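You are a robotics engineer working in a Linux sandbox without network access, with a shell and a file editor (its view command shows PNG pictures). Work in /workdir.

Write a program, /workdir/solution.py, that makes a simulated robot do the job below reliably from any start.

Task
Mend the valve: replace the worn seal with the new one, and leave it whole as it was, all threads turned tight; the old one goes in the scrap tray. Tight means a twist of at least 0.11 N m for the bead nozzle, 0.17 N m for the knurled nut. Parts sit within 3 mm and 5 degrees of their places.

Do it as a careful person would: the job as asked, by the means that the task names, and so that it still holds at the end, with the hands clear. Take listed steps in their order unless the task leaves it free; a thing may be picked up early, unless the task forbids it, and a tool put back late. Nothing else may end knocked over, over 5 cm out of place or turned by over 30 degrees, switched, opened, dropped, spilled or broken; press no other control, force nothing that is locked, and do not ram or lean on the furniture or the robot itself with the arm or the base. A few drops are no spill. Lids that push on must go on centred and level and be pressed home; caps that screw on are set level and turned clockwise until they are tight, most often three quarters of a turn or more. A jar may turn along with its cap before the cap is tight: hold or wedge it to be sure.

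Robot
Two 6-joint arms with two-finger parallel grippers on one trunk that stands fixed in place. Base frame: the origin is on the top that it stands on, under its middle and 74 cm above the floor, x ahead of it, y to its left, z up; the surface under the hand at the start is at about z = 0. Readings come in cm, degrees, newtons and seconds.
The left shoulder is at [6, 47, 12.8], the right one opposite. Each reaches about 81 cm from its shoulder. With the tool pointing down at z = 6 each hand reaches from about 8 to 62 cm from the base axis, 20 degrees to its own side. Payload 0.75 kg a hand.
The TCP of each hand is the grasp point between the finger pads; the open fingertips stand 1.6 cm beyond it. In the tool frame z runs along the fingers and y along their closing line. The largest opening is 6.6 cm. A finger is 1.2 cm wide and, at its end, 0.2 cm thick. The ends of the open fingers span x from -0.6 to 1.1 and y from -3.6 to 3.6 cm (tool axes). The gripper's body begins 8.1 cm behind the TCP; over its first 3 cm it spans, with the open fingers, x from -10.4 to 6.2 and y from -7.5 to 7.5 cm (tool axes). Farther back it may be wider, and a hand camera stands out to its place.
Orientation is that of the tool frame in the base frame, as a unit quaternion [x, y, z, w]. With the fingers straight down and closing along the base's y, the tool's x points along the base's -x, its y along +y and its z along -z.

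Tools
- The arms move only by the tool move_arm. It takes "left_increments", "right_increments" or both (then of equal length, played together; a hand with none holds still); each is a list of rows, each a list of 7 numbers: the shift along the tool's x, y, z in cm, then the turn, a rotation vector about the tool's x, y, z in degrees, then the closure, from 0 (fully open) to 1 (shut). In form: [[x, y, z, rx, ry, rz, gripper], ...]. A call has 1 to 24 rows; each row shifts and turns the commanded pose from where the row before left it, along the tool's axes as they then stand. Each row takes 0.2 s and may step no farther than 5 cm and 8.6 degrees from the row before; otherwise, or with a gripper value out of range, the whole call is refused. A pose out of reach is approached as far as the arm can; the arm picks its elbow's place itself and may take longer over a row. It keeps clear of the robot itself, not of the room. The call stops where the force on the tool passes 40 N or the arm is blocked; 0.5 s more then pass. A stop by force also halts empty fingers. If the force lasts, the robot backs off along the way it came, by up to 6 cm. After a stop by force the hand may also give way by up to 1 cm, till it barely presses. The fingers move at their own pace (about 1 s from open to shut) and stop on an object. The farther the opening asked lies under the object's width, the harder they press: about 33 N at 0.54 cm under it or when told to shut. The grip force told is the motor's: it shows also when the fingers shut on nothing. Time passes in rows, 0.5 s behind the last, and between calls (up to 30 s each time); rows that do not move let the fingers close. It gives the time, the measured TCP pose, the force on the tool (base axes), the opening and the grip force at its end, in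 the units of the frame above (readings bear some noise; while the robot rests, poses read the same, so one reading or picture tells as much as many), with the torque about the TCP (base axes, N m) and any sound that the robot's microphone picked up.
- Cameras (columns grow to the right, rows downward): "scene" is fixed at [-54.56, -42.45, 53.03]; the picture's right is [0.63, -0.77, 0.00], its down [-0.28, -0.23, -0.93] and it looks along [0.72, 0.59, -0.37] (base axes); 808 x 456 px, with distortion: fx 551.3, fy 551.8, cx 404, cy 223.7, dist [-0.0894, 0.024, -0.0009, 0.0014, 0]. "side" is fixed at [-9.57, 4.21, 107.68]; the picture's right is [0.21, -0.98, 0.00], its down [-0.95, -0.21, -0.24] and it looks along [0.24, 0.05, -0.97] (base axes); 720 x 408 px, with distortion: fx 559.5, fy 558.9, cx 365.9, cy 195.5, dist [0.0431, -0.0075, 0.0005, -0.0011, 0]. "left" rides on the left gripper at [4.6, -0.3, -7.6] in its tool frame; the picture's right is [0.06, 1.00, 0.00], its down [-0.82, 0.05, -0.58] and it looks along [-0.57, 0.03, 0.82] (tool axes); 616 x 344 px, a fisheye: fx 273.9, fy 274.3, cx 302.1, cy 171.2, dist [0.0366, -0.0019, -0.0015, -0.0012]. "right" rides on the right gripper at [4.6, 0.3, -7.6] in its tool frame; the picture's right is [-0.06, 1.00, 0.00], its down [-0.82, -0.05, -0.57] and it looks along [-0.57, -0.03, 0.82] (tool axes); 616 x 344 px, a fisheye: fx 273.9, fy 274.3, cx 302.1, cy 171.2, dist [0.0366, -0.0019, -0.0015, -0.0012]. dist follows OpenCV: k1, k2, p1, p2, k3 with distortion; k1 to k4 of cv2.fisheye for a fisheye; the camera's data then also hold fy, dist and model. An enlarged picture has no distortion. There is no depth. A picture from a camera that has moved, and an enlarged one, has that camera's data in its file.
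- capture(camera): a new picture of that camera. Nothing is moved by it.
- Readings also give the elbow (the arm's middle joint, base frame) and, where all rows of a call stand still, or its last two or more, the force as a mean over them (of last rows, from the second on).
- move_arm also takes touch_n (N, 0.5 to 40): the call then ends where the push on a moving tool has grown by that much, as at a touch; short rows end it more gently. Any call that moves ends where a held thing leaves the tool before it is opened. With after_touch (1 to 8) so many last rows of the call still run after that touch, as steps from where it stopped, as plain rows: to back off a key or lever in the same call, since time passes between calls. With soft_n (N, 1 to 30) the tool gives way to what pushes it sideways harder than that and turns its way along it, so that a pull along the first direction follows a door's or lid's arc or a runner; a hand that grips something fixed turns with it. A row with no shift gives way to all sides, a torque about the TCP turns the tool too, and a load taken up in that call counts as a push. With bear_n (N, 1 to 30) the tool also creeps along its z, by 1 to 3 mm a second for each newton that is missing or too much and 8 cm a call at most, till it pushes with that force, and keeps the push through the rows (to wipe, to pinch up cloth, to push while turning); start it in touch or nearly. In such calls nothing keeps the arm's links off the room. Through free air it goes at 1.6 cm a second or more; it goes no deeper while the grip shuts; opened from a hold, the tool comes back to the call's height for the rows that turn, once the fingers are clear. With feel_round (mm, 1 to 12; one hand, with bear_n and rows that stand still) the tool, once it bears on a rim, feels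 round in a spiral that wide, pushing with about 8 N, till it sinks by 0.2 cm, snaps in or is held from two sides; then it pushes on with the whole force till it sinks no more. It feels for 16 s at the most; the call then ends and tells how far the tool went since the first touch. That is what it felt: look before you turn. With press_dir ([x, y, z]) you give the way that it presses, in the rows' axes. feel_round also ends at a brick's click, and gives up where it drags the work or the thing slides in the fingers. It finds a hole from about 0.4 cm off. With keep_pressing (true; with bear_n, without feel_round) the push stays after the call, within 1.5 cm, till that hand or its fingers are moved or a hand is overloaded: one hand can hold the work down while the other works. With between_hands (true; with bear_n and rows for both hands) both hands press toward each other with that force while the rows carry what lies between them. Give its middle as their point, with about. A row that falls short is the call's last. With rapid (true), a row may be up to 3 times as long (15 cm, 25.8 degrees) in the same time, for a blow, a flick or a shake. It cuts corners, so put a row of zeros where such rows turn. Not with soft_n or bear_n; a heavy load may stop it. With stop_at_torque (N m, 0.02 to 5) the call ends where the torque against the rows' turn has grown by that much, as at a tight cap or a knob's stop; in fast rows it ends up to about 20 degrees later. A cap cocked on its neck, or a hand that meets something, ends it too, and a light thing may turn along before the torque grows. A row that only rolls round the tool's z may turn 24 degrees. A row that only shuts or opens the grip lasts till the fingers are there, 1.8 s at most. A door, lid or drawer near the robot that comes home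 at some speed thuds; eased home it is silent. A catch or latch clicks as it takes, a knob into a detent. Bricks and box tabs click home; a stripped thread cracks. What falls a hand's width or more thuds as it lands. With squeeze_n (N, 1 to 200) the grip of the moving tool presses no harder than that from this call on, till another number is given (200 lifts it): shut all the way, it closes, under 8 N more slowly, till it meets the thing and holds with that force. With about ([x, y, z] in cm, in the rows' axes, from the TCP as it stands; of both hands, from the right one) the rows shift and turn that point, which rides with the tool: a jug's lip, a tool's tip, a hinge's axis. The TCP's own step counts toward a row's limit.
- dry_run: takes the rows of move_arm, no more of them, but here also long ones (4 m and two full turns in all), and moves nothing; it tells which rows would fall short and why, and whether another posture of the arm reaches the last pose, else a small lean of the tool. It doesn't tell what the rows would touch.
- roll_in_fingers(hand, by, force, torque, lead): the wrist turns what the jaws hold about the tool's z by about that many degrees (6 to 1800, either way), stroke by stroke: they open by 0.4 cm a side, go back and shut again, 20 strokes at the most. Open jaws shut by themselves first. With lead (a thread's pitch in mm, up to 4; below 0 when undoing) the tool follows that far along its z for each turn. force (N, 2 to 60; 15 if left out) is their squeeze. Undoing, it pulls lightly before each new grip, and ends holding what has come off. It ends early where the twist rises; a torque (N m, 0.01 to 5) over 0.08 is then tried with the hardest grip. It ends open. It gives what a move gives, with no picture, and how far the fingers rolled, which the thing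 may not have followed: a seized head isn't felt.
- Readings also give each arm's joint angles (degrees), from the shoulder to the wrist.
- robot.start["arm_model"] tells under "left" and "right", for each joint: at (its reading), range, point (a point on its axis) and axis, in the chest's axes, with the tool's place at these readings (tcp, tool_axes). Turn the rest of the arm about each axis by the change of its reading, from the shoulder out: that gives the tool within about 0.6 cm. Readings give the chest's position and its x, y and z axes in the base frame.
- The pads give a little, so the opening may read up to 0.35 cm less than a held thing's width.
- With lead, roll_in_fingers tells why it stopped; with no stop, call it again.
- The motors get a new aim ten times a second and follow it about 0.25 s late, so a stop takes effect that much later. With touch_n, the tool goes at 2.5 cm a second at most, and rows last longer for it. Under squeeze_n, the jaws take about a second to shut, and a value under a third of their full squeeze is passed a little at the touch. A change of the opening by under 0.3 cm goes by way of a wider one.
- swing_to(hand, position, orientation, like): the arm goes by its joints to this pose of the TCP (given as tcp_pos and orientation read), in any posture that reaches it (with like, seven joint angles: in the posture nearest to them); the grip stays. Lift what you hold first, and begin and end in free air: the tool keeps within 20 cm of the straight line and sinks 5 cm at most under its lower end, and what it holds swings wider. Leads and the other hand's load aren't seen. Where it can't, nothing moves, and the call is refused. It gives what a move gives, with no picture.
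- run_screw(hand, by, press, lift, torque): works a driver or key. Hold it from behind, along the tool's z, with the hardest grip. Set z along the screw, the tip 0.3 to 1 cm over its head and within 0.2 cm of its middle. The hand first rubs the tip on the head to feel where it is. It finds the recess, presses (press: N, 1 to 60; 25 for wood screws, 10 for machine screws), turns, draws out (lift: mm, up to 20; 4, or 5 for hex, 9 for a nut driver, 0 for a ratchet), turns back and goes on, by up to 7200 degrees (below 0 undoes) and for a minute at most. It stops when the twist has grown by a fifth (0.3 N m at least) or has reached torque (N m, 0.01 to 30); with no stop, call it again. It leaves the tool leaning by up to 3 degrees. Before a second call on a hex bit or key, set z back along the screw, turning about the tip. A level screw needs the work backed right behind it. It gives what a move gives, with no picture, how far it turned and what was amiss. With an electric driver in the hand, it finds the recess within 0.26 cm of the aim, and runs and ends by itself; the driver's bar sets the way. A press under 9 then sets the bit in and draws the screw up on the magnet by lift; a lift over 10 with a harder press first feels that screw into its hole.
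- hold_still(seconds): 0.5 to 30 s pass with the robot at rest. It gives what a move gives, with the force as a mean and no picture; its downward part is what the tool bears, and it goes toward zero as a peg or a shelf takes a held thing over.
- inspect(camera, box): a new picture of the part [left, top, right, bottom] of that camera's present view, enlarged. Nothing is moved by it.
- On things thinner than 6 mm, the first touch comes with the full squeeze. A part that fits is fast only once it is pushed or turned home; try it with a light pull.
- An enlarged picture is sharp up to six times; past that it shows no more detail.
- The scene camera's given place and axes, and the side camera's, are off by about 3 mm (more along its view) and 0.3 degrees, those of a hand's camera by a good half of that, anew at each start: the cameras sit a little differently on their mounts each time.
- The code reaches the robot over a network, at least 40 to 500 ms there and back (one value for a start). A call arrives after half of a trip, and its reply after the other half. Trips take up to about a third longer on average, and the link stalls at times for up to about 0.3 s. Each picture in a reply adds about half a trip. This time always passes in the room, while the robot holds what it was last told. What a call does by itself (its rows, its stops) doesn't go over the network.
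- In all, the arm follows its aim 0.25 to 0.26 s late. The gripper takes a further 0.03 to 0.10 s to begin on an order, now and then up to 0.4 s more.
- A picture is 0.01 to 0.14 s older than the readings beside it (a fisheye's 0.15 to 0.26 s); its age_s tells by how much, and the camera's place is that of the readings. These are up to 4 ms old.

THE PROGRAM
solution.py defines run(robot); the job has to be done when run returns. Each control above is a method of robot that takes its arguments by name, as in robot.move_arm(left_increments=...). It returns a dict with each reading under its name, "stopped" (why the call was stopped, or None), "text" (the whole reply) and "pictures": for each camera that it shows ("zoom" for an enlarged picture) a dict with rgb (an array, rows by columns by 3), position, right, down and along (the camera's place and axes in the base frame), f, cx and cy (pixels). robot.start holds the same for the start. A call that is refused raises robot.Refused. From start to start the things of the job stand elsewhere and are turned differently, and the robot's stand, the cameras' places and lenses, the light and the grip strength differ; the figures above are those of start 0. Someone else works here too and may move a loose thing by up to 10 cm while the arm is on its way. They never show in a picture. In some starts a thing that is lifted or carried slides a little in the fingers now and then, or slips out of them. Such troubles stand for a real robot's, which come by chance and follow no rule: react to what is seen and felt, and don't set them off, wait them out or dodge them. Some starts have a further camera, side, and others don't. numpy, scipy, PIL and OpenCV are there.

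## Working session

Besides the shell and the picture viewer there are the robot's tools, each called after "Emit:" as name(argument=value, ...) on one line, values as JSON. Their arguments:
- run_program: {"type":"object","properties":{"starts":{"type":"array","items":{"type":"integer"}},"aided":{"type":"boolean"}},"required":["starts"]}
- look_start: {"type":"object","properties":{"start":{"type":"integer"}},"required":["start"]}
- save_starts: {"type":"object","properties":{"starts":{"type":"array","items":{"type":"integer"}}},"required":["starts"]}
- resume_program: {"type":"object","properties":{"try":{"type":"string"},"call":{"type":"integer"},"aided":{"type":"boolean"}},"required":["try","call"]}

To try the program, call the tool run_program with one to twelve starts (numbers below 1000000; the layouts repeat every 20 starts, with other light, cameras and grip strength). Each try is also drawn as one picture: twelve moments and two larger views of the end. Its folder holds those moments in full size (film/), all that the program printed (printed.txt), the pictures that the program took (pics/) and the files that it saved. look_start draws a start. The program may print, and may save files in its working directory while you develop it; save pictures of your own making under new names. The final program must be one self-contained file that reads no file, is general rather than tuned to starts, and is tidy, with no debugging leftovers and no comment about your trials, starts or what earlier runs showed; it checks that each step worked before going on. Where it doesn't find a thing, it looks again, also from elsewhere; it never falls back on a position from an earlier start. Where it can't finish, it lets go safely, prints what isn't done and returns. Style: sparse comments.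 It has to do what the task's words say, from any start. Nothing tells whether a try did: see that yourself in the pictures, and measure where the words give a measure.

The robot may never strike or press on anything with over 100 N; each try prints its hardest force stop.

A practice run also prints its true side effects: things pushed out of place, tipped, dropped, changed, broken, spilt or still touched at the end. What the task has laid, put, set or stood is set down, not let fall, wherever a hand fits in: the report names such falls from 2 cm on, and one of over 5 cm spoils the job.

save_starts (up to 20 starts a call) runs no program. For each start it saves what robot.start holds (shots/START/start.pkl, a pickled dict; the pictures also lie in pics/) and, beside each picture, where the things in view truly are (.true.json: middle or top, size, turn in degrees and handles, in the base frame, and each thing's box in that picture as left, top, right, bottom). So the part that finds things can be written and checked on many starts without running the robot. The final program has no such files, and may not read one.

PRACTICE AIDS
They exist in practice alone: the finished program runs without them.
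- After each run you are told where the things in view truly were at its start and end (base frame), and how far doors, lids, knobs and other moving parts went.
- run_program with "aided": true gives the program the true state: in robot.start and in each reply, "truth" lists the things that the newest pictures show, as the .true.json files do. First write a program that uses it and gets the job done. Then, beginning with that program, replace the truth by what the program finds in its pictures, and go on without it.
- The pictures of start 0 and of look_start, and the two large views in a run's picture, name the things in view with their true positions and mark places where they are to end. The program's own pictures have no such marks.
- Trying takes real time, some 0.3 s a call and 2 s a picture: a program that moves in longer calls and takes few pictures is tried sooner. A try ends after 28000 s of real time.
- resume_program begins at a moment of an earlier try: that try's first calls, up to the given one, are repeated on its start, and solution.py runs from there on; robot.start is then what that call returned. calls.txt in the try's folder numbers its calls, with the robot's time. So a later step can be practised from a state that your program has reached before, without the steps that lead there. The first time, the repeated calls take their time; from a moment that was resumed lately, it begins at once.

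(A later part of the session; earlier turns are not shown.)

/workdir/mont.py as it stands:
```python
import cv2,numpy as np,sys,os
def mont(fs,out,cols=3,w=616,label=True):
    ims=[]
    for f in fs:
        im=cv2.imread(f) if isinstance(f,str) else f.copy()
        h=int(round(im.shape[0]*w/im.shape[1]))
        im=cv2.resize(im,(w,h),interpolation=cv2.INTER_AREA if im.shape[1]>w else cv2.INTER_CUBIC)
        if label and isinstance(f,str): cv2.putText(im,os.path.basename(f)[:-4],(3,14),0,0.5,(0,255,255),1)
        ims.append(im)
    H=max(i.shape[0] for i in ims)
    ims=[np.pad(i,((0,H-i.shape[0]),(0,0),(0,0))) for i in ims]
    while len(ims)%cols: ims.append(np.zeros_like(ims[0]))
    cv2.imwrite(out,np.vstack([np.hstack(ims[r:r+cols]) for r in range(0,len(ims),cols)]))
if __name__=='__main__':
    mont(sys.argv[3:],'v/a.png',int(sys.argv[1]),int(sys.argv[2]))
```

View /workdir/v/a.png

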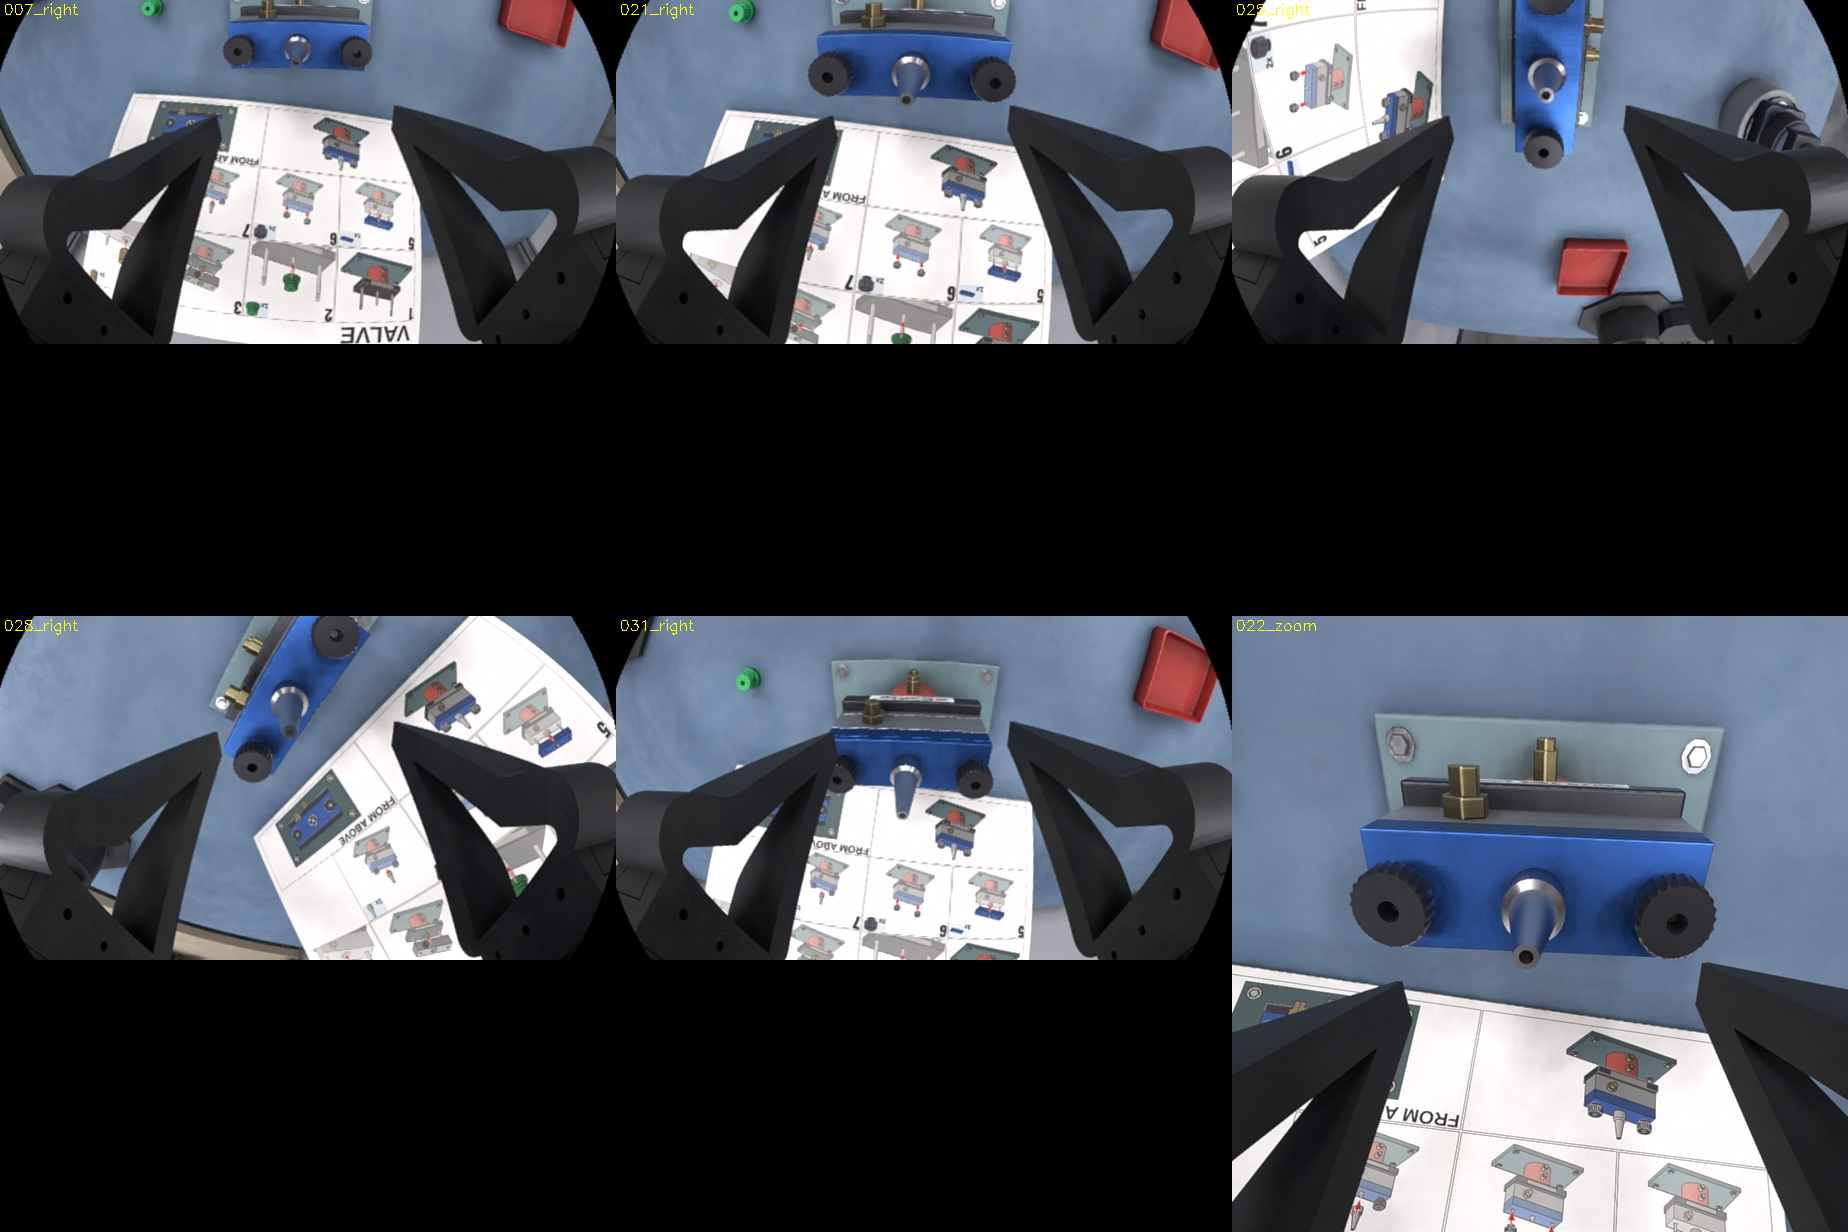

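```bash
cd /workdir; cat > lib0.py <<'E'
import numpy as np, time, pickle, cv2
from scipy.spatial.transform import Rotation as Rot
def down(yaw,pitch=0):
    return Rot.from_euler('z',yaw,degrees=True).as_matrix()@Rot.from_euler('y',-pitch,degrees=True).as_matrix()@np.diag([-1.,1,-1])
def rows_to(p0,R0,p1,R1,g,step=3,ang=8):
    rv=Rot.from_matrix(R0.T@R1).as_rotvec(degrees=True)
    n=max(1,int(np.ceil(max(np.linalg.norm(p1-p0)/step,np.linalg.norm(rv)/ang))))
    rows=[];R=R0
    for i in range(n):
        rows.append(list(R.T@(p1-p0)/n)+list(rv/n)+[g]);R=R@Rot.from_rotvec(rv/n,degrees=True).as_matrix()
    return [[float(x) for x in r] for r in rows]
def pose(r,h): return np.array(r[h+'_tcp_pos']),Rot.from_quat(r[h+'_orientation']).as_matrix()
E
cat lib0.py > solution.py; cat >> solution.py <<'E'
def run(robot):
    r=robot.start
    p,R=pose(r,'right')
    log=[]
    def go(p1,R1,g=0):
        nonlocal p,R,r
        p1=np.array(p1,float)
        r=robot.move_arm(right_increments=rows_to(p,R,p1,R1,g))
        p,R=p1,R1
        pm,Rm=pose(r,'right')
        print('cmd',p1,'err',(pm-p1).round(2),Rot.from_matrix(Rm@R1.T).as_rotvec(degrees=True).round(2),r['right_force'],r['right_wrist_torque'],r['clock'],r['stopped'])
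    def look(box):
        c=robot.inspect(camera='right',box=box)
        log.append(({k:v for k,v in r.items() if k!='pictures'},c['pictures']['zoom']))
    print(robot.inspect(camera='scene',box=[400,240,580,380])['text'])
    print(robot.inspect(camera='scene',box=[420,245,550,320])['text'])
    W=[150,10,450,200]
    for pos,yaw,pit in [([22,-5,24],0,0),([26,-5,22],0,0),([26,-5,30],0,0),([26,-8,22],45,0),([26,-8,22],90,0),([26,-5,22],90,0),([29,-8,22],135,0),([29,-5,23],170,0),([26,-8,22],90,0),([22,-5,24],0,0),([22,-2,22],-50,0),([22,-5,24],0,0),([17,-5,21],0,15),([17,-18,18],45,15),([20,-20,14],70,25),([20,-20,9],70,0)]:
        go(pos,down(yaw,pit)); robot.hold_still(seconds=0.5); look(W if pos[2]>10 else [150,60,450,300])
    pickle.dump(log,open('log.pkl','wb'))
E
```

```text
(no output)
```

Emit:
run_program(starts=[9], aided=true)

```text
start 9: the program ran to its end; ended at 61 s after 50 calls; force stops 0; side effects: none; picture: runs/004_start9/film.png
truly, at the start (base frame, cm): seal middle [22.3, -23.8, 1.0], turned 19.0 degrees; valve housing middle [25.2, -5.0, 8.6], turned -90.0 degrees; nozzle plate middle [26.0, -5.0, 11.6], turned -90.0 degrees; bead nozzle middle [26.0, -5.0, 14.5], turned -90.0 degrees; knurled nut middle [26.0, -0.4, 13.0], turned -90.0 degrees; knurled nut middle [26.0, -9.6, 13.0], turned -90.0 degrees; scrap tray top [17.5, 28.0, 0.4], turned -90.0 degrees; leaflet middle [46.2, -10.1, 13.3], turned -97.0 degrees; scrap tray middle [17.5, 28.0, 1.3], turned -90.0 degrees
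truly, at the end (base frame, cm): seal middle [22.3, -23.8, 1.0], turned 19.0 degrees; valve housing middle [25.2, -5.0, 8.6], turned -90.0 degrees; nozzle plate middle [26.0, -5.0, 11.6], turned -90.0 degrees; bead nozzle middle [26.0, -5.0, 14.5], turned -90.0 degrees; knurled nut middle [26.0, -0.4, 13.0], turned -90.0 degrees; knurled nut middle [26.0, -9.6, 13.0], turned -90.0 degrees; scrap tray top [17.5, 28.0, 0.4], turned -90.0 degrees; leaflet middle [46.2, -10.1, 13.3], turned -97.0 degrees; scrap tray middle [17.5, 28.0, 1.3], turned -90.0 degrees
3.20 times; it has an f, cx and cy of its own
6.00 times; it has an f, cx and cy of its own
cmd [22. -5. 24.] err [-0.14 -0.29 -0.05] [-0.34  0.11  0.23] [-1.7, -4.3, -1.7] [-0.06, 0.06, 0.01] 3.1 None
cmd [26. -5. 22.] err [-0.11 -0.24 -0.01] [-0.23  0.   -0.23] [-2.8, -4.6, -1.1] [-0.1, 0.1, 0.02] 6.1 None
cmd [26. -5. 30.] err [0.04 0.   0.04] [ 0.11 -0.11 -0.23] [-2.8, -5.3, -3.7] [0.05, 0.01, 0.02] 9.3 None
cmd [26. -8. 22.] err [ 0.04  0.18 -0.73] [-1.2   0.5  -0.33] [2.6, 6.0, 0.8] [-0.06, 0.06, -0.01] 13.2 None
cmd [26. -8. 22.] err [ 0.11  0.17 -0.69] [-0.89  0.24 -0.32] [2.0, 3.6, 0.4] [-0.04, -0.03, -0.01] 17.2 None
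cmd [26. -5. 22.] err [ 0.07 -0.18  0.01] [-0.24 -0.08  0.16] [-2.0, -5.9, -3.0] [0.05, -0.05, 0.02] 19.9 None
cmd [29. -8. 22.] err [ 0.07  0.23 -0.88] [-0.95  0.39 -0.43] [4.2, 6.4, 2.2] [-0.12, 0.06, 0.01] 23.7 None
cmd [29. -5. 23.] err [ 0.04 -0.18  0.07] [-0.02 -0.23 -0.55] [-3.0, -5.4, -2.2] [0.07, -0.06, 0.0] 27.2 None
cmd [26. -8. 22.] err [ 0.16  0.18 -0.77] [-1.3   0.32  0.32] [2.5, 6.1, 2.6] [-0.1, 0.08, 0.02] 32.2 None
cmd [22. -5. 24.] err [ 0.03 -0.13  0.09] [ 0.   -0.34  0.11] [-1.3, -5.7, -2.1] [0.12, -0.01, 0.05] 37.1 None
cmd [22. -2. 22.] err [-0.06 -0.16  0.05] [-0.4  -0.32  0.31] [-1.2, -5.2, -2.7] [0.02, 0.07, 0.02] 41.0 None
cmd [22. -5. 24.] err [ 0.06  0.41 -0.68] [-0.92  0.   -0.46] [2.0, 6.5, 0.9] [0.1, -0.07, 0.02] 45.0 None
cmd [17. -5. 21.] err [-0.23  0.22 -0.7 ] [-1.1   0.3   0.43] [0.0, 5.3, 1.4] [-0.07, 0.04, -0.04] 48.0 None
cmd [ 17. -18.  18.] err [ 0.1   0.05 -0.14] [-0.54 -0.38 -0.39] [0.8, 3.2, 1.5] [-0.1, 0.0, 0.01] 51.8 None
cmd [ 20. -20.  14.] err [ 0.11 -0.04 -0.03] [-0.32 -0.2   0.08] [1.7, 3.0, 0.4] [-0.06, 0.02, 0.03] 55.1 None
cmd [ 20. -20.   9.] err [ 0.01 -0.29  0.13] [ 0.49 -0.5  -0.36] [-0.9, -3.1, -0.7] [0.1, -0.04, -0.03] 58.6 None
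```

```bash
cd /workdir; d=$(ls -d runs/* | tail -1); ls $d; fs=$(ls $d/pics/*zoom.png); python3 mont.py 4 460 $(echo "$fs" | tail -16); cp v/a.png v/b.png;  python3 mont.py 2 808 $(echo "$fs" | head -2)
```

```text
calls.txt
film
film.png
log.pkl
pics
printed.txt
solution.py
```

View /workdir/v/b.png

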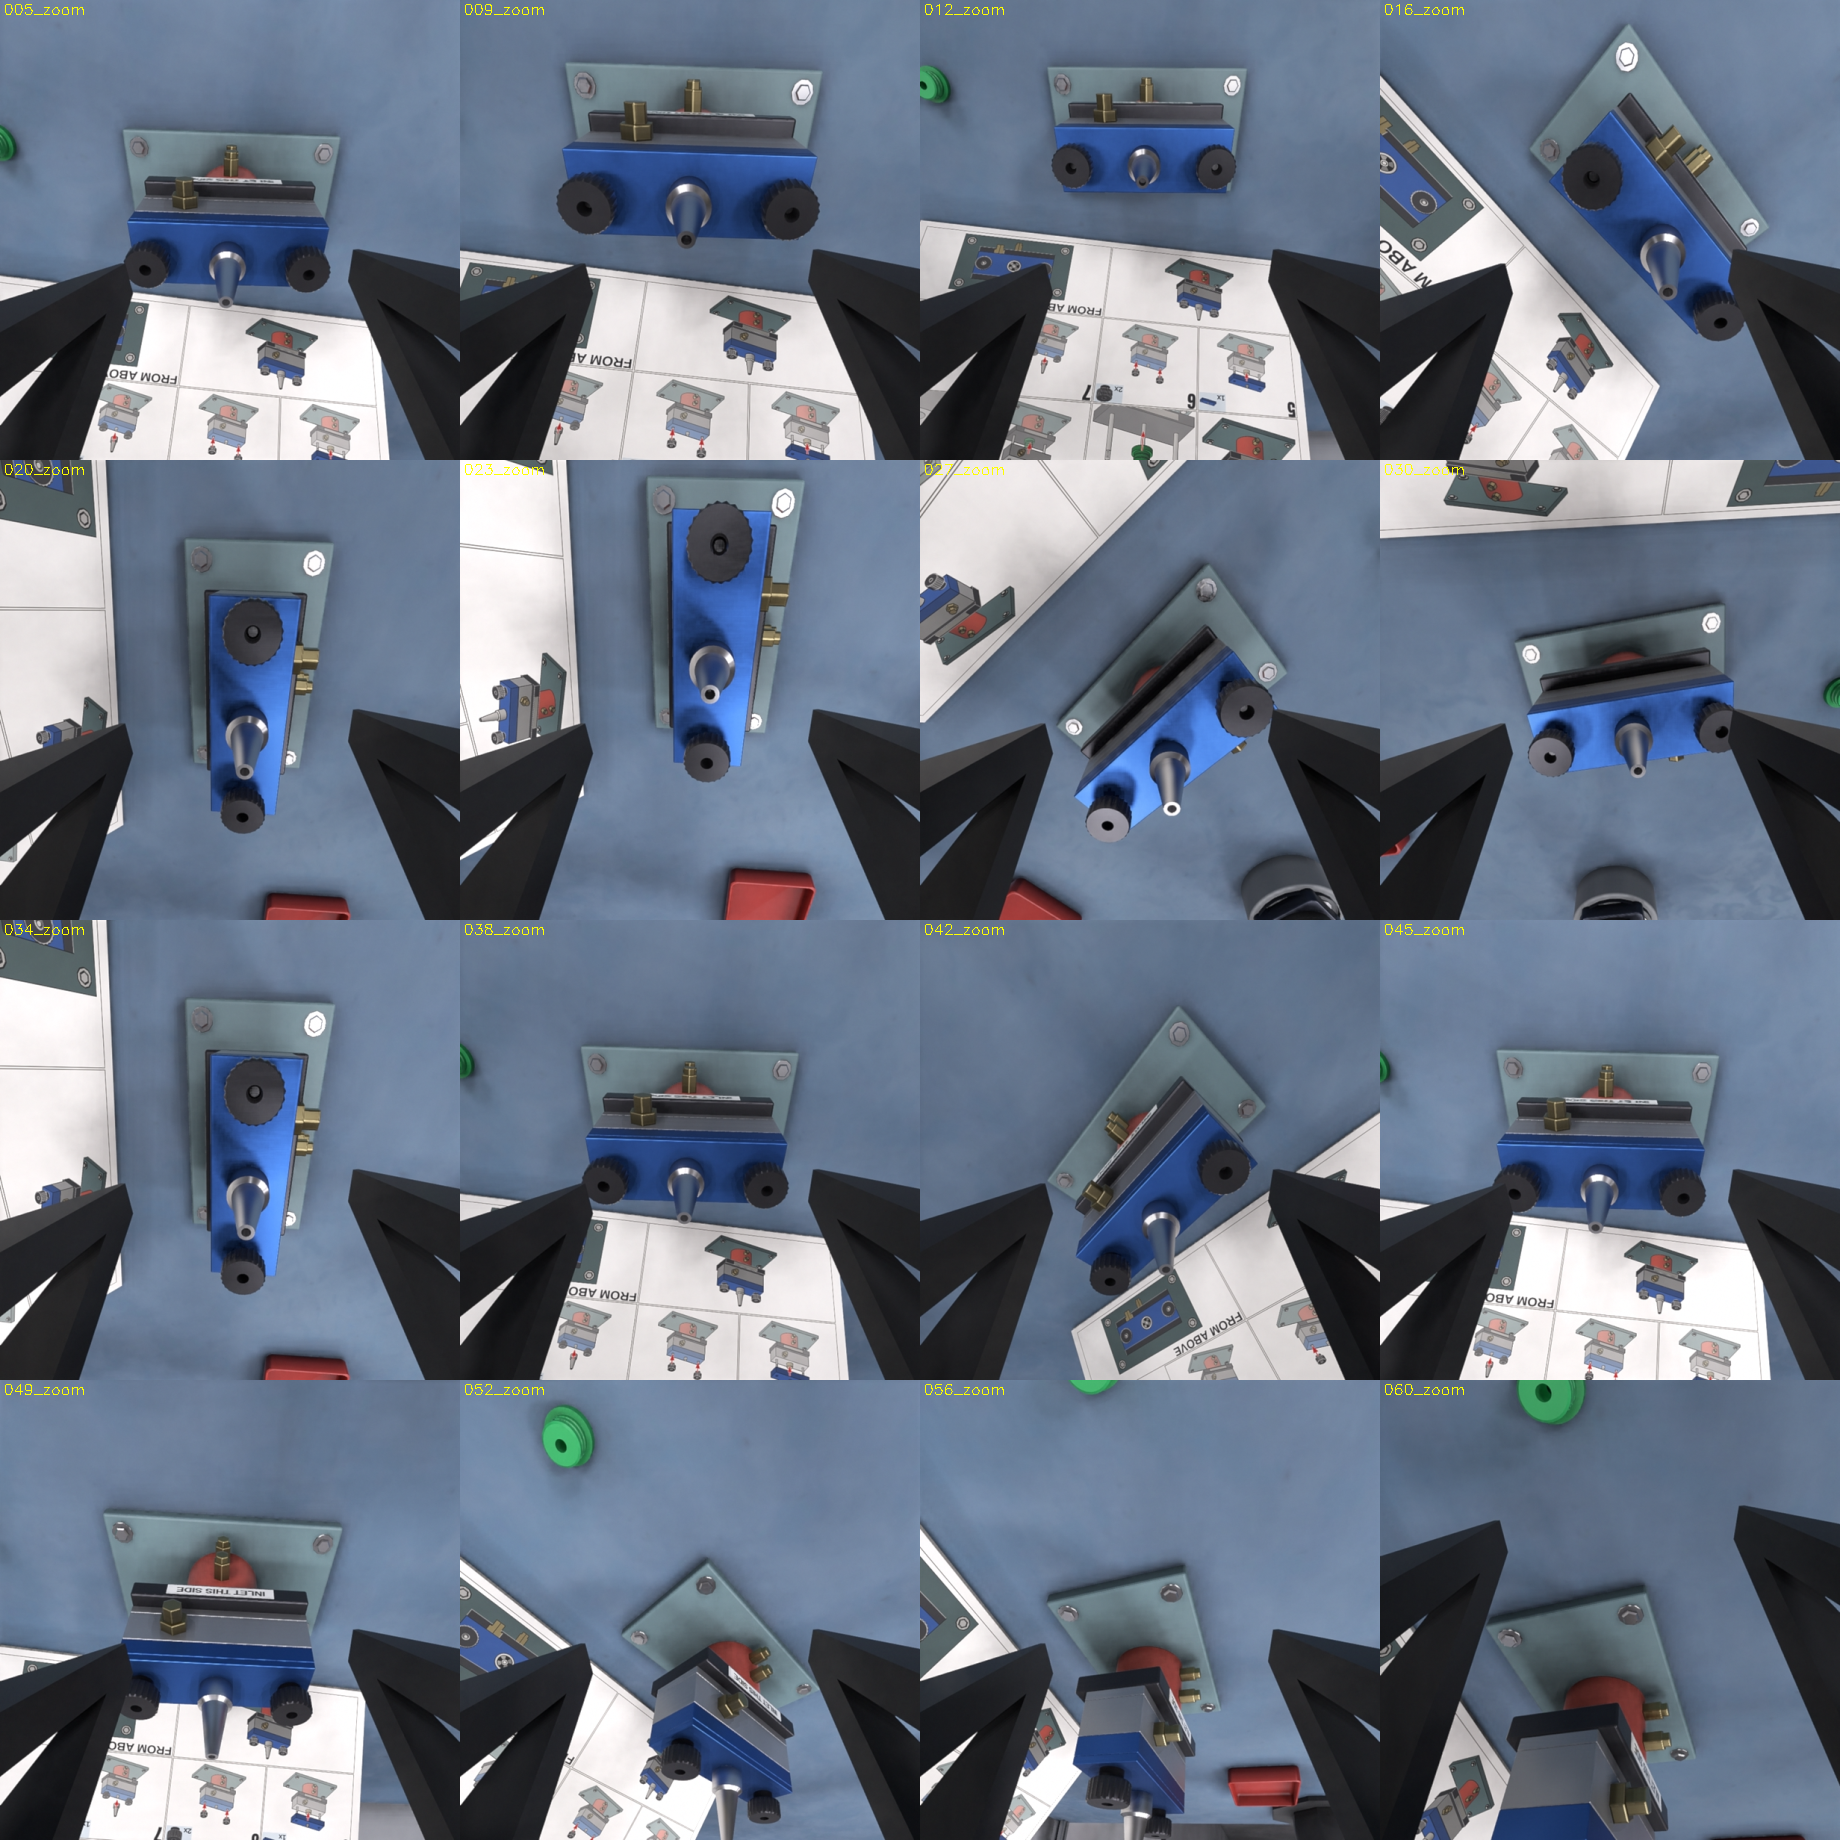

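View /workdir/v/a.png

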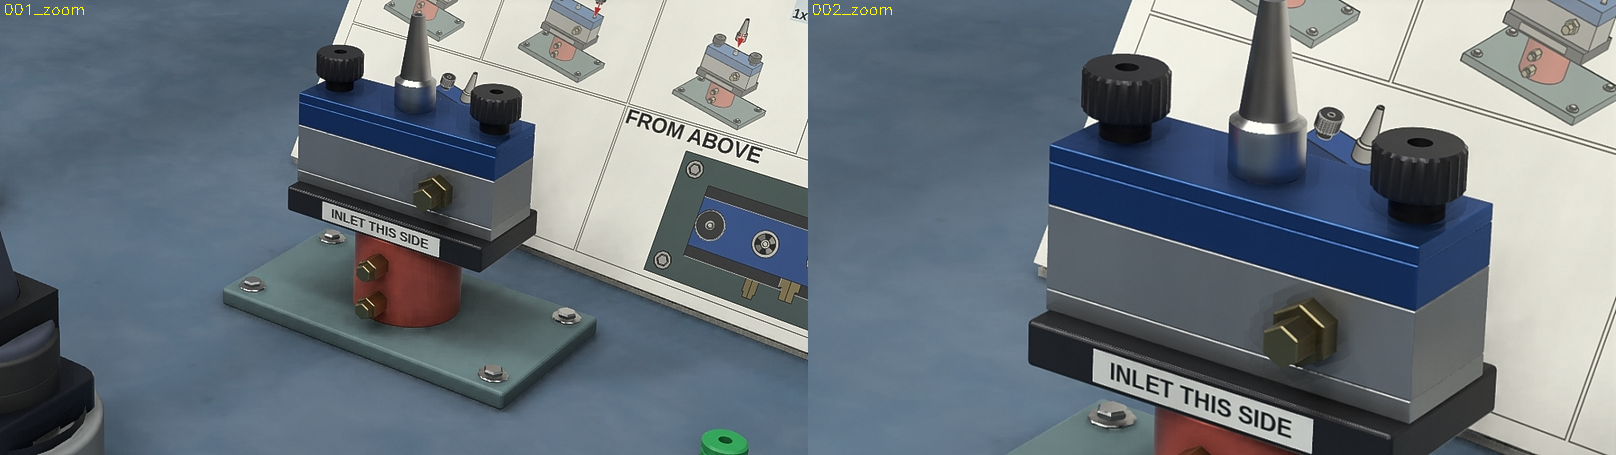

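```bash
cd /workdir; cat > t1.py <<'E'
import json,numpy as np
def cam(f):
    c=json.load(open(f)); return c
def bp(c,u,v,z=None,x=None,y=None):
    d=np.array(c['right'])*(u-c['cx'])/c['f']+np.array(c['down'])*(v-c['cy'])/c['f']+np.array(c['along'])
    p=np.array(c['position'])
    k,val=(2,z) if z is not None else (0,x+26) if x is not None else (1,y-5)
    return (p+d*(val-p[k])/d[k]-[26,-5,0]).round(2)
c=cam('runs/004_start9/pics/001_zoom.json')
for n,u,v,z in [('base',223,293,.8),('base',502,395,.8),('base',597,320,.8),('baselow',502,409,0),('bolt',252,284,1.2),('bolt',493,371,1.2),('bolt',566,314,1.2),('bolt',332,236,1.2),('fl',289,186,7),('fl',481,252,7),('fl',537,211,7),('pl',299,93,12),('pl',493,152,12),('pl',535,124,12),('nut',340,51,14),('nut',496,91,14),('noz',418,13,17)]:
    print(n,bp(c,u,v,z))
print(bp(c,481,271,x=-2.8),bp(c,353,300,x=-1.3),bp(c,461,305,x=1.3))
c=cam('runs/004_start9/pics/002_zoom.json')
for u,v in [(1417,248),(1417,266),(1415,311),(1410,405),(1410,423),(1307,327)]: print(bp(c,u-808,v,x=-2))
for u,v in [(1082,68),(1171,68),(1082,110),(1100,135),(1151,135),(1228,125),(1306,125),(1240,112),(1295,112),(1260,2),(1285,2)]: print(bp(c,u-808,v,x=0))
E
python3 t1.py
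```

```text
base [-4.17  8.05  0.8 ]
base [-3.83 -8.64  0.8 ]
base [ 6.15 -8.72  0.8 ]
baselow [-3.74 -8.65  0.  ]
bolt [-2.94  7.02  1.2 ]
bolt [-2.72 -7.51  1.2 ]
bolt [ 4.99 -7.5   1.2 ]
bolt [4.87 7.1  1.2 ]
fl [-1.83  5.54  7.  ]
fl [-2.22 -6.2   7.  ]
fl [ 3.87 -6.    7.  ]
pl [-0.98  5.66 12.  ]
pl [-1.48 -6.12 12.  ]
pl [ 3.14 -5.92 12.  ]
nut [ 1.21  4.61 14.  ]
nut [ 1.25 -4.64 14.  ]
noz [ 1.49  0.16 17.  ]
[-2.8  -6.57  6.32] [-1.3   1.6   1.42] [ 1.3  -3.36  1.78]
[-2.   -6.47 12.47]
[-2.   -6.51 11.99]
[-2.   -6.53 10.75]
[-2.   -6.55  8.12]
[-2.   -6.59  7.62]
[-2.   -3.42  9.41]
[-0.    5.29 14.11]
[-0.    2.37 14.78]
[-0.    5.25 12.86]
[-0.    4.62 12.27]
[-0.    2.93 12.68]
[-0.    0.48 13.57]
[-0.   -1.93 14.15]
[-0.    0.12 14.03]
[-0.   -1.57 14.43]
[-0.   -0.34 17.27]
[-0.   -1.1  17.43]
```

```bash
cd /workdir; cat > vis0.py <<'E'
import numpy as np, cv2
from scipy.spatial.transform import Rotation as Rot

def T_(R=np.eye(3),p=(0,0,0)):
    T=np.eye(4);T[:3,:3]=R;T[:3,3]=p;return T
def inv(T): return T_(T[:3,:3].T,-T[:3,:3].T@T[:3,3])
def app(T,P): return np.asarray(P)@T[:3,:3].T+T[:3,3]
def twist(v): return T_(Rot.from_rotvec(v[3:]).as_matrix(),v[:3])
def camT(p): 
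    R=np.array([p['right'],p['down'],p['along']],float).T
    return T_(Rot.from_matrix(R).as_matrix(),p['position'])

def hits(solid,o,D):
    """ray parameter at which rays o + t D enter a solid"""
    with np.errstate(divide='ignore',invalid='ignore'):
        if solid[0]=='box':
            a=(np.array(solid[1:7:2])-o)/D;b=(np.array(solid[2:7:2])-o)/D
            t0=np.minimum(a,b).max(1);t1=np.maximum(a,b).min(1)
        else:
            _,x,y,z0,z1,r0,r1=solid[:7]
            k=(r1-r0)/(z1-z0);ox,oy,ro=o[0]-x,o[1]-y,r0+k*(o[2]-z0)
            A=D[:,0]**2+D[:,1]**2-(k*D[:,2])**2;B=ox*D[:,0]+oy*D[:,1]-ro*k*D[:,2];C=ox*ox+oy*oy-ro*ro
            s=np.sqrt(B*B-A*C);a=(z0-o[2])/D[:,2];b=(z1-o[2])/D[:,2]
            lo,hi=np.minimum(a,b),np.maximum(a,b)
            u,v=(-B-s)/A,(-B+s)/A
            down=k*D[:,2]>0
            t0=np.where(A>0,np.maximum(lo,u),np.where(down,np.maximum(lo,u),lo))
            t1=np.where(A>0,np.minimum(hi,v),np.where(down,hi,np.minimum(hi,v)))
        return np.where((t0<t1)&(t0>0),t0,np.inf)

def outline(solid,o,step):
    P,T=[],[]
    def seg(a,b):
        a,b=np.array(a,float),np.array(b,float);L=np.linalg.norm(b-a);n=max(1,int(round(L/step)))
        P.append(a+np.outer((np.arange(n)+.5)/n,b-a));T.append(np.tile((b-a)/L,(n,1)))
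    def ring(x,y,z,r):
        a=np.arange(0,6.283,min(step/r,.5))
        P.append(np.c_[x+r*np.cos(a),y+r*np.sin(a),z+0*a]);T.append(np.c_[-np.sin(a),np.cos(a),0*a])
    if solid[0]=='box':
        _,x0,x1,y0,y1,z0,z1=solid[:7]
        for z in(z0,z1):
            for x in(x0,x1): seg((x,y0,z),(x,y1,z))
            for y in(y0,y1): seg((x0,y,z),(x1,y,z))
        for x in(x0,x1):
            for y in(y0,y1): seg((x,y,z0),(x,y,z1))
    elif solid[0]=='ring': ring(*solid[1:5])
    else:
        _,x,y,z0,z1,r0,r1=solid[:7]
        ring(x,y,z0,r0);ring(x,y,z1,r1)
        d=np.hypot(o[0]-x,o[1]-y);c=(r0+(r1-r0)/(z1-z0)*(o[2]-z0))/max(d,1e-6)
        if abs(c)<1:
            for s in(-1,1):
                a=np.arctan2(o[1]-y,o[0]-x)+s*np.arccos(c);u=np.array([np.cos(a),np.sin(a)])
                seg((x+r0*u[0],y+r0*u[1],z0),(x+r1*u[0],y+r1*u[1],z1))
    return np.vstack(P),np.vstack(T)

def samples(model,C,step=.25):
    """C: camera in model frame"""
    o=C[:3,3]
    L=[outline(s,o,step) for s in model]
    P=np.vstack([l[0] for l in L]);T=np.vstack([l[1] for l in L]);I=np.concatenate([[i]*len(l[0]) for i,l in enumerate(L)])
    D=P-o;n=np.linalg.norm(D,axis=1);ok=np.ones(len(P),bool)
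    for s in model:
        if s[0]!='ring': ok&=hits(s,o,D/n[:,None])>n-.04
    return P,T,I,ok
def proj(pic,C,P):
    Q=app(inv(C),P);return Q[:,:2]/np.maximum(Q[:,2:],.1)*pic['f']+[pic['cx'],pic['cy']]
def prep(pic):
    g=cv2.GaussianBlur(np.sqrt(pic['rgb'].astype(np.float32)+8),(0,0),.8)
    return g
def profiles(g,uv,n,R):
    d=np.arange(-R,R+.01,.5)
    X=(uv[:,None]+n[:,None]*d[None,:,None]).astype(np.float32)
    t=np.c_[-n[:,1],n[:,0]].astype(np.float32)
    v=sum(cv2.remap(g,X[...,0]+k*t[:,:1],X[...,1]+k*t[:,1:],cv2.INTER_LINEAR,borderMode=cv2.BORDER_REPLICATE) for k in(-2,0,2))/3
    G=np.linalg.norm(v[:,2:]-v[:,:-2],axis=2)
    return d[1:-1],G
def match(pic,g,C,P,T,sig):
    uv=proj(pic,C,P);t=proj(pic,C,P+.01*T)-uv;t/=np.linalg.norm(t,axis=1)[:,None]+1e-9;n=np.c_[-t[:,1],t[:,0]]
    d,G=profiles(g,uv,n,np.ceil(2.5*sig+2))
    c=G[:,1:-1];pk=(c>G[:,:-2])&(c>=G[:,2:])&(c>.12)
    off=.25*(G[:,:-2]-G[:,2:])/np.minimum(G[:,:-2]-2*c+G[:,2:],-1e-6)
    dd=d[1:-1]+np.where(pk,off,0)
    w=pk*c/(c+.5)*np.exp(-.5*(dd/sig)**2)
    s=w.sum(1)
    h,wd=g.shape[:2];ins=(uv[:,0]>3)&(uv[:,0]<wd-4)&(uv[:,1]>3)&(uv[:,1]<h-4)
    return uv,n,(w*dd).sum(1)/(s+1e-9),ins*s/(s+.15)
def fit(pic,model,C,sigs=(12,8,6,4,3,2,1.5,1,1),mask=None):
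    g=prep(pic)
    for sig in sigs:
      for it in range(2):
        P,T,I,ok=samples(model,C);P,T=P[ok],T[ok]
        uv,n,e,w=match(pic,g,C,P,T,sig)
        J=np.stack([((proj(pic,C@twist(np.eye(6)[k]*1e-4),P)-uv)*n).sum(1)/1e-4 for k in range(6)],1)
        H=J.T@(J*w[:,None])+np.diag([1,1,1,100,100,100])*sig**2*3
        C=C@twist(np.linalg.solve(H,J.T@(w*e)))
    return C,w.mean()
def draw(pic,model,C,k=1,col=(255,255,0),im=None):
    if im is None: im=cv2.resize(pic['rgb'],None,fx=k,fy=k,interpolation=cv2.INTER_CUBIC)
    P,T,I,ok=samples(model,C,.1)
    for u,v in proj(pic,C,P[ok]):
        u,v=int(round((u+.5)*k-.5)),int(round((v+.5)*k-.5))
        if 0<=u<im.shape[1] and 0<=v<im.shape[0]: im[v,u]=col
    return im
def coarse(pic,model,C,R=60):
    g=prep(pic);P,T,I,ok=samples(model,C);P,T=P[ok],T[ok]
    gx=cv2.Sobel(g,cv2.CV_32F,1,0)/8;gy=cv2.Sobel(g,cv2.CV_32F,0,1)/8
    E=[]
    m=np.sqrt((gx**2+gy**2).sum(2))
    for a in np.arange(8)*np.pi/8:
        e=np.linalg.norm(gx*np.cos(a)+gy*np.sin(a),axis=2)
        e=(e/(m+1e-3))**8*m/(m+.3)
        E.append(np.pad(cv2.GaussianBlur(e,(0,0),2.5),R))
    best=(-1,)
    for roll in (-4,-2,0,2,4):
      for dz in (-.6,0,.6):
        C1=C@twist(np.array([0,0,dz,0,0,np.radians(roll)]))
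        uv=proj(pic,C1,P);t=proj(pic,C1,P+.01*T)-uv;b=np.round((np.arctan2(t[:,1],t[:,0])+np.pi/2)/(np.pi/8)).astype(int)%8
        S=np.zeros((2*R+1,2*R+1),np.float32)
        for (u,v),k in zip(np.round(uv).astype(int),b):
            if 0<=u<g.shape[1] and 0<=v<g.shape[0]: S+=E[k][v:v+2*R+1,u:u+2*R+1]
        j=np.unravel_index(S.argmax(),S.shape)
        if S.max()>best[0]: best=(S.max(),C1,j[1]-R,j[0]-R,uv.mean(0))
    _,C1,du,dv,c=best
    ray=lambda u:(lambda r:r/np.linalg.norm(r))(np.r_[(u-[pic['cx'],pic['cy']])/pic['f'],1])
    return C1@twist(np.r_[0,0,0,np.cross(ray(c+[du,dv]),ray(c))])
E
cat > t2.py <<'E'
from vis0 import *
from mont import mont
import pickle
from scipy.optimize import least_squares
log=pickle.load(open('runs/004_start9/log.pkl','rb'))
names='bx by bz cr fx fy fz0 hx hy pz0 pz1 nr nz0 nk nh zr zz wx wy wr'.split()
d0=dict(bx=5,by=8.5,bz=.8,cr=2.6,fx=3,fy=5.8,fz0=5.8,hx=2,hy=5.8,pz0=10.2,pz1=12,nr=1.22,nz0=12.7,nk=.75,nh=.32,zr=1.03,zz=13.5,wx=3.85,wy=7.3,wr=.7)
def model(d):
    m=[('box',-d['bx'],d['bx'],-d['by'],d['by'],0,d['bz']),('cone',0,0,d['bz'],d['fz0'],d['cr'],d['cr']),('box',-d['fx'],d['fx'],-d['fy'],d['fy'],d['fz0'],7),
       ('box',-d['hx'],d['hx'],-d['hy'],d['hy'],7,d['pz0']),('box',-d['hx'],d['hx'],-d['hy'],d['hy'],d['pz0'],d['pz1']),('cone',0,0,12,d['zz'],d['zr'],d['zr']),('cone',0,0,13.8,17,.75,.33)]
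    for y in(-4.6,4.6): m+=[('cone',0,y,12,d['nz0'],d['nk'],d['nk']),('cone',0,y,d['nz0'],14,d['nr'],d['nr']),('ring',0,y,14,d['nh'])]
    for a in(-1,1):
        for b in(-1,1): m.append(('ring',a*d['wx'],b*d['wy'],d['bz']+.1,d['wr']))
    return m
V=T_(p=[26,-5,0])
Cs=[]
for r,pic in log:
    C0=inv(V)@camT(pic)
    C,q=fit(pic,model(d0),coarse(pic,model(d0),C0),sigs=(6,4,3,3,2,2))
    Cs.append(C)
d=dict(d0)
free=[n for n in names if n not in('pz1','hy')]
gs=[prep(p) for r,p in log]
for sig in (4,3,3,2,2,1.5,1.5,1,1):
    N=len(free)+6*len(log);H=np.eye(N)*10;b=np.zeros(N)
    for i,(r,pic) in enumerate(log):
        C=Cs[i];P,T,I,ok=samples(model(d),C)
        uv,n,e,w=match(pic,gs[i],C,P,T,sig);w=w*ok
        J=np.zeros((len(P),N))
        for k in range(6): J[:,len(free)+6*i+k]=((proj(pic,C@twist(np.eye(6)[k]*1e-4),P)-uv)*n).sum(1)/1e-4
        for k,nm in enumerate(free):
            for eps in(1e-4,-1e-4):
                P2=samples(model({**d,nm:d[nm]+eps}),C)[0]
                if len(P2)==len(P): J[:,k]=((proj(pic,C,P2)-uv)*n).sum(1)/eps;break
        H+=J.T@(J*w[:,None]);b+=J.T@(w*e)
    x=np.linalg.solve(H,b)
    for k,nm in enumerate(free): d[nm]+=x[k]
    Cs=[C@twist(x[len(free)+6*i:len(free)+6*i+6]) for i,C in enumerate(Cs)]
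print({k:round(float(v),2) for k,v in d.items()})
ims=[]
for (r,pic),C in zip(log,Cs):
    Tr=T_(Rot.from_quat(r['right_orientation']).as_matrix(),r['right_tcp_pos'])
    X=inv(Tr)@camT(pic);Tt=V@C@inv(X)
    print(r['right_joint angles'],(Tt[:3,3]-Tr[:3,3]).round(2),Rot.from_matrix(Tt[:3,:3]@Tr[:3,:3].T).as_rotvec(degrees=True).round(2),Rot.from_matrix(Tr[:3,:3].T@Tt[:3,:3]).as_rotvec(degrees=True).round(2),X[:3,3].round(2))
    ims.append(draw(pic,model(d),C)[...,::-1].copy())
mont([ims[i] for i in(1,4,6,12,13,15)],'v/a.png',3,616)
E
time python3 t2.py
```

```text
{'bx': 4.96, 'by': 8.47, 'bz': 0.82, 'cr': 2.73, 'fx': 2.87, 'fy': 5.75, 'fz0': 5.66, 'hx': 1.98, 'hy': 5.8, 'pz0': 10.24, 'pz1': 12.0, 'nr': 1.19, 'nz0': 12.75, 'nk': 0.72, 'nh': 0.32, 'zr': 1.04, 'zz': 13.51, 'wx': 3.81, 'wy': 7.31, 'wr': 0.68}
[69.2, 18.4, 0.0, 62.9, 0.0, 99.1, 68.9] [ 0.05  0.51 -0.38] [-0.26 -3.45  4.91] [ 0.28 -3.48 -4.89] [ 4.53  0.36 -7.69]
[64.6, 21.6, 0.0, 61.8, -0.1, 96.9, 64.7] [ 0.03  0.44 -0.37] [-0.51 -3.73  5.08] [ 0.5  -3.75 -5.06] [ 4.54  0.4  -7.71]
[64.5, 29.6, 0.0, 32.5, 0.0, 117.8, 64.6] [-0.1   0.66 -0.33] [-0.38 -3.46  3.96] [ 0.36 -3.45 -3.97] [ 4.56  0.31 -7.69]
[63.0, 17.1, 0.0, 70.1, -0.1, 94.2, 18.3] [ 0.14  0.49 -0.36] [-0.72 -3.6   5.36] [ 3.15 -2.1  -5.27] [ 4.6   0.22 -7.69]
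[63.0, 16.8, 0.0, 70.4, -0.2, 93.8, -26.8] [ 0.1   0.62 -0.35] [-0.85 -3.7   5.27] [ 3.78  0.86 -5.21] [ 4.67  0.23 -7.72]
[64.5, 21.8, 0.0, 61.5, -0.2, 97.0, -25.7] [ 0.09  0.67 -0.36] [-0.81 -3.79  5.04] [ 3.81  0.81 -5.02] [ 4.59  0.21 -7.76]
[59.6, 20.2, 0.0, 65.6, -0.2, 95.2, -75.1] [ 0.06  0.69 -0.34] [-1.16 -3.56  5.14] [ 1.76  3.41 -5.07] [ 4.68  0.23 -7.7 ]
[61.2, 25.5, 0.0, 53.5, -0.3, 100.9, -108.4] [-0.04  0.77 -0.32] [-1.09 -3.59  4.84] [-0.39  3.73 -4.84] [ 4.73  0.19 -7.67]
[62.9, 17.3, 0.0, 69.8, -0.3, 94.3, -27.5] [ 0.11  0.6  -0.35] [-0.83 -3.69  5.22] [ 3.81  0.88 -5.13] [ 4.65  0.23 -7.7 ]
[69.2, 18.5, 0.0, 62.5, -0.2, 98.9, 69.0] [ 0.06  0.54 -0.37] [-0.32 -3.45  4.9 ] [ 0.29 -3.45 -4.9 ] [ 4.57  0.29 -7.7 ]
[70.6, 24.8, 0.0, 56.6, -0.4, 98.8, 120.2] [-0.14  0.54 -0.4 ] [-0.21 -3.75  4.95] [-2.77 -2.59 -4.92] [ 4.64  0.4  -7.7 ]
[69.4, 20.2, 0.0, 61.4, -0.3, 99.2, 69.7] [ 0.03  0.53 -0.38] [-0.26 -3.41  4.94] [ 0.23 -3.49 -4.88] [ 4.58  0.25 -7.68]
[82.3, 13.7, 0.0, 78.0, -14.6, 87.2, 82.3] [-0.14  0.61 -0.15] [-0.74 -3.68  5.8 ] [-0.71 -3.79 -5.73] [ 4.49  0.24 -7.58]
[74.0, -16.4, 0.0, 118.1, -8.5, 65.9, 31.9] [ 0.12  0.52 -0.07] [-0.9  -4.28  6.19] [ 1.94 -2.48 -6.9 ] [ 4.63  0.18 -7.65]
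[59.7, -22.3, 0.0, 133.2, 5.8, 44.8, -13.7] [ 0.09  0.24 -0.06] [-1.52 -4.91  6.14] [ 2.09 -0.28 -7.73] [ 4.59  0.28 -7.6 ]
[62.5, -4.7, 0.0, 122.7, -0.2, 61.4, -7.2] [ 0.3   0.27 -0.13] [-0.92 -2.78  6.9 ] [ 2.85 -0.14 -6.93] [ 4.54  0.22 -7.69]
real	0m51.822s
user	1m4.571s
sys	0m2.411s
```

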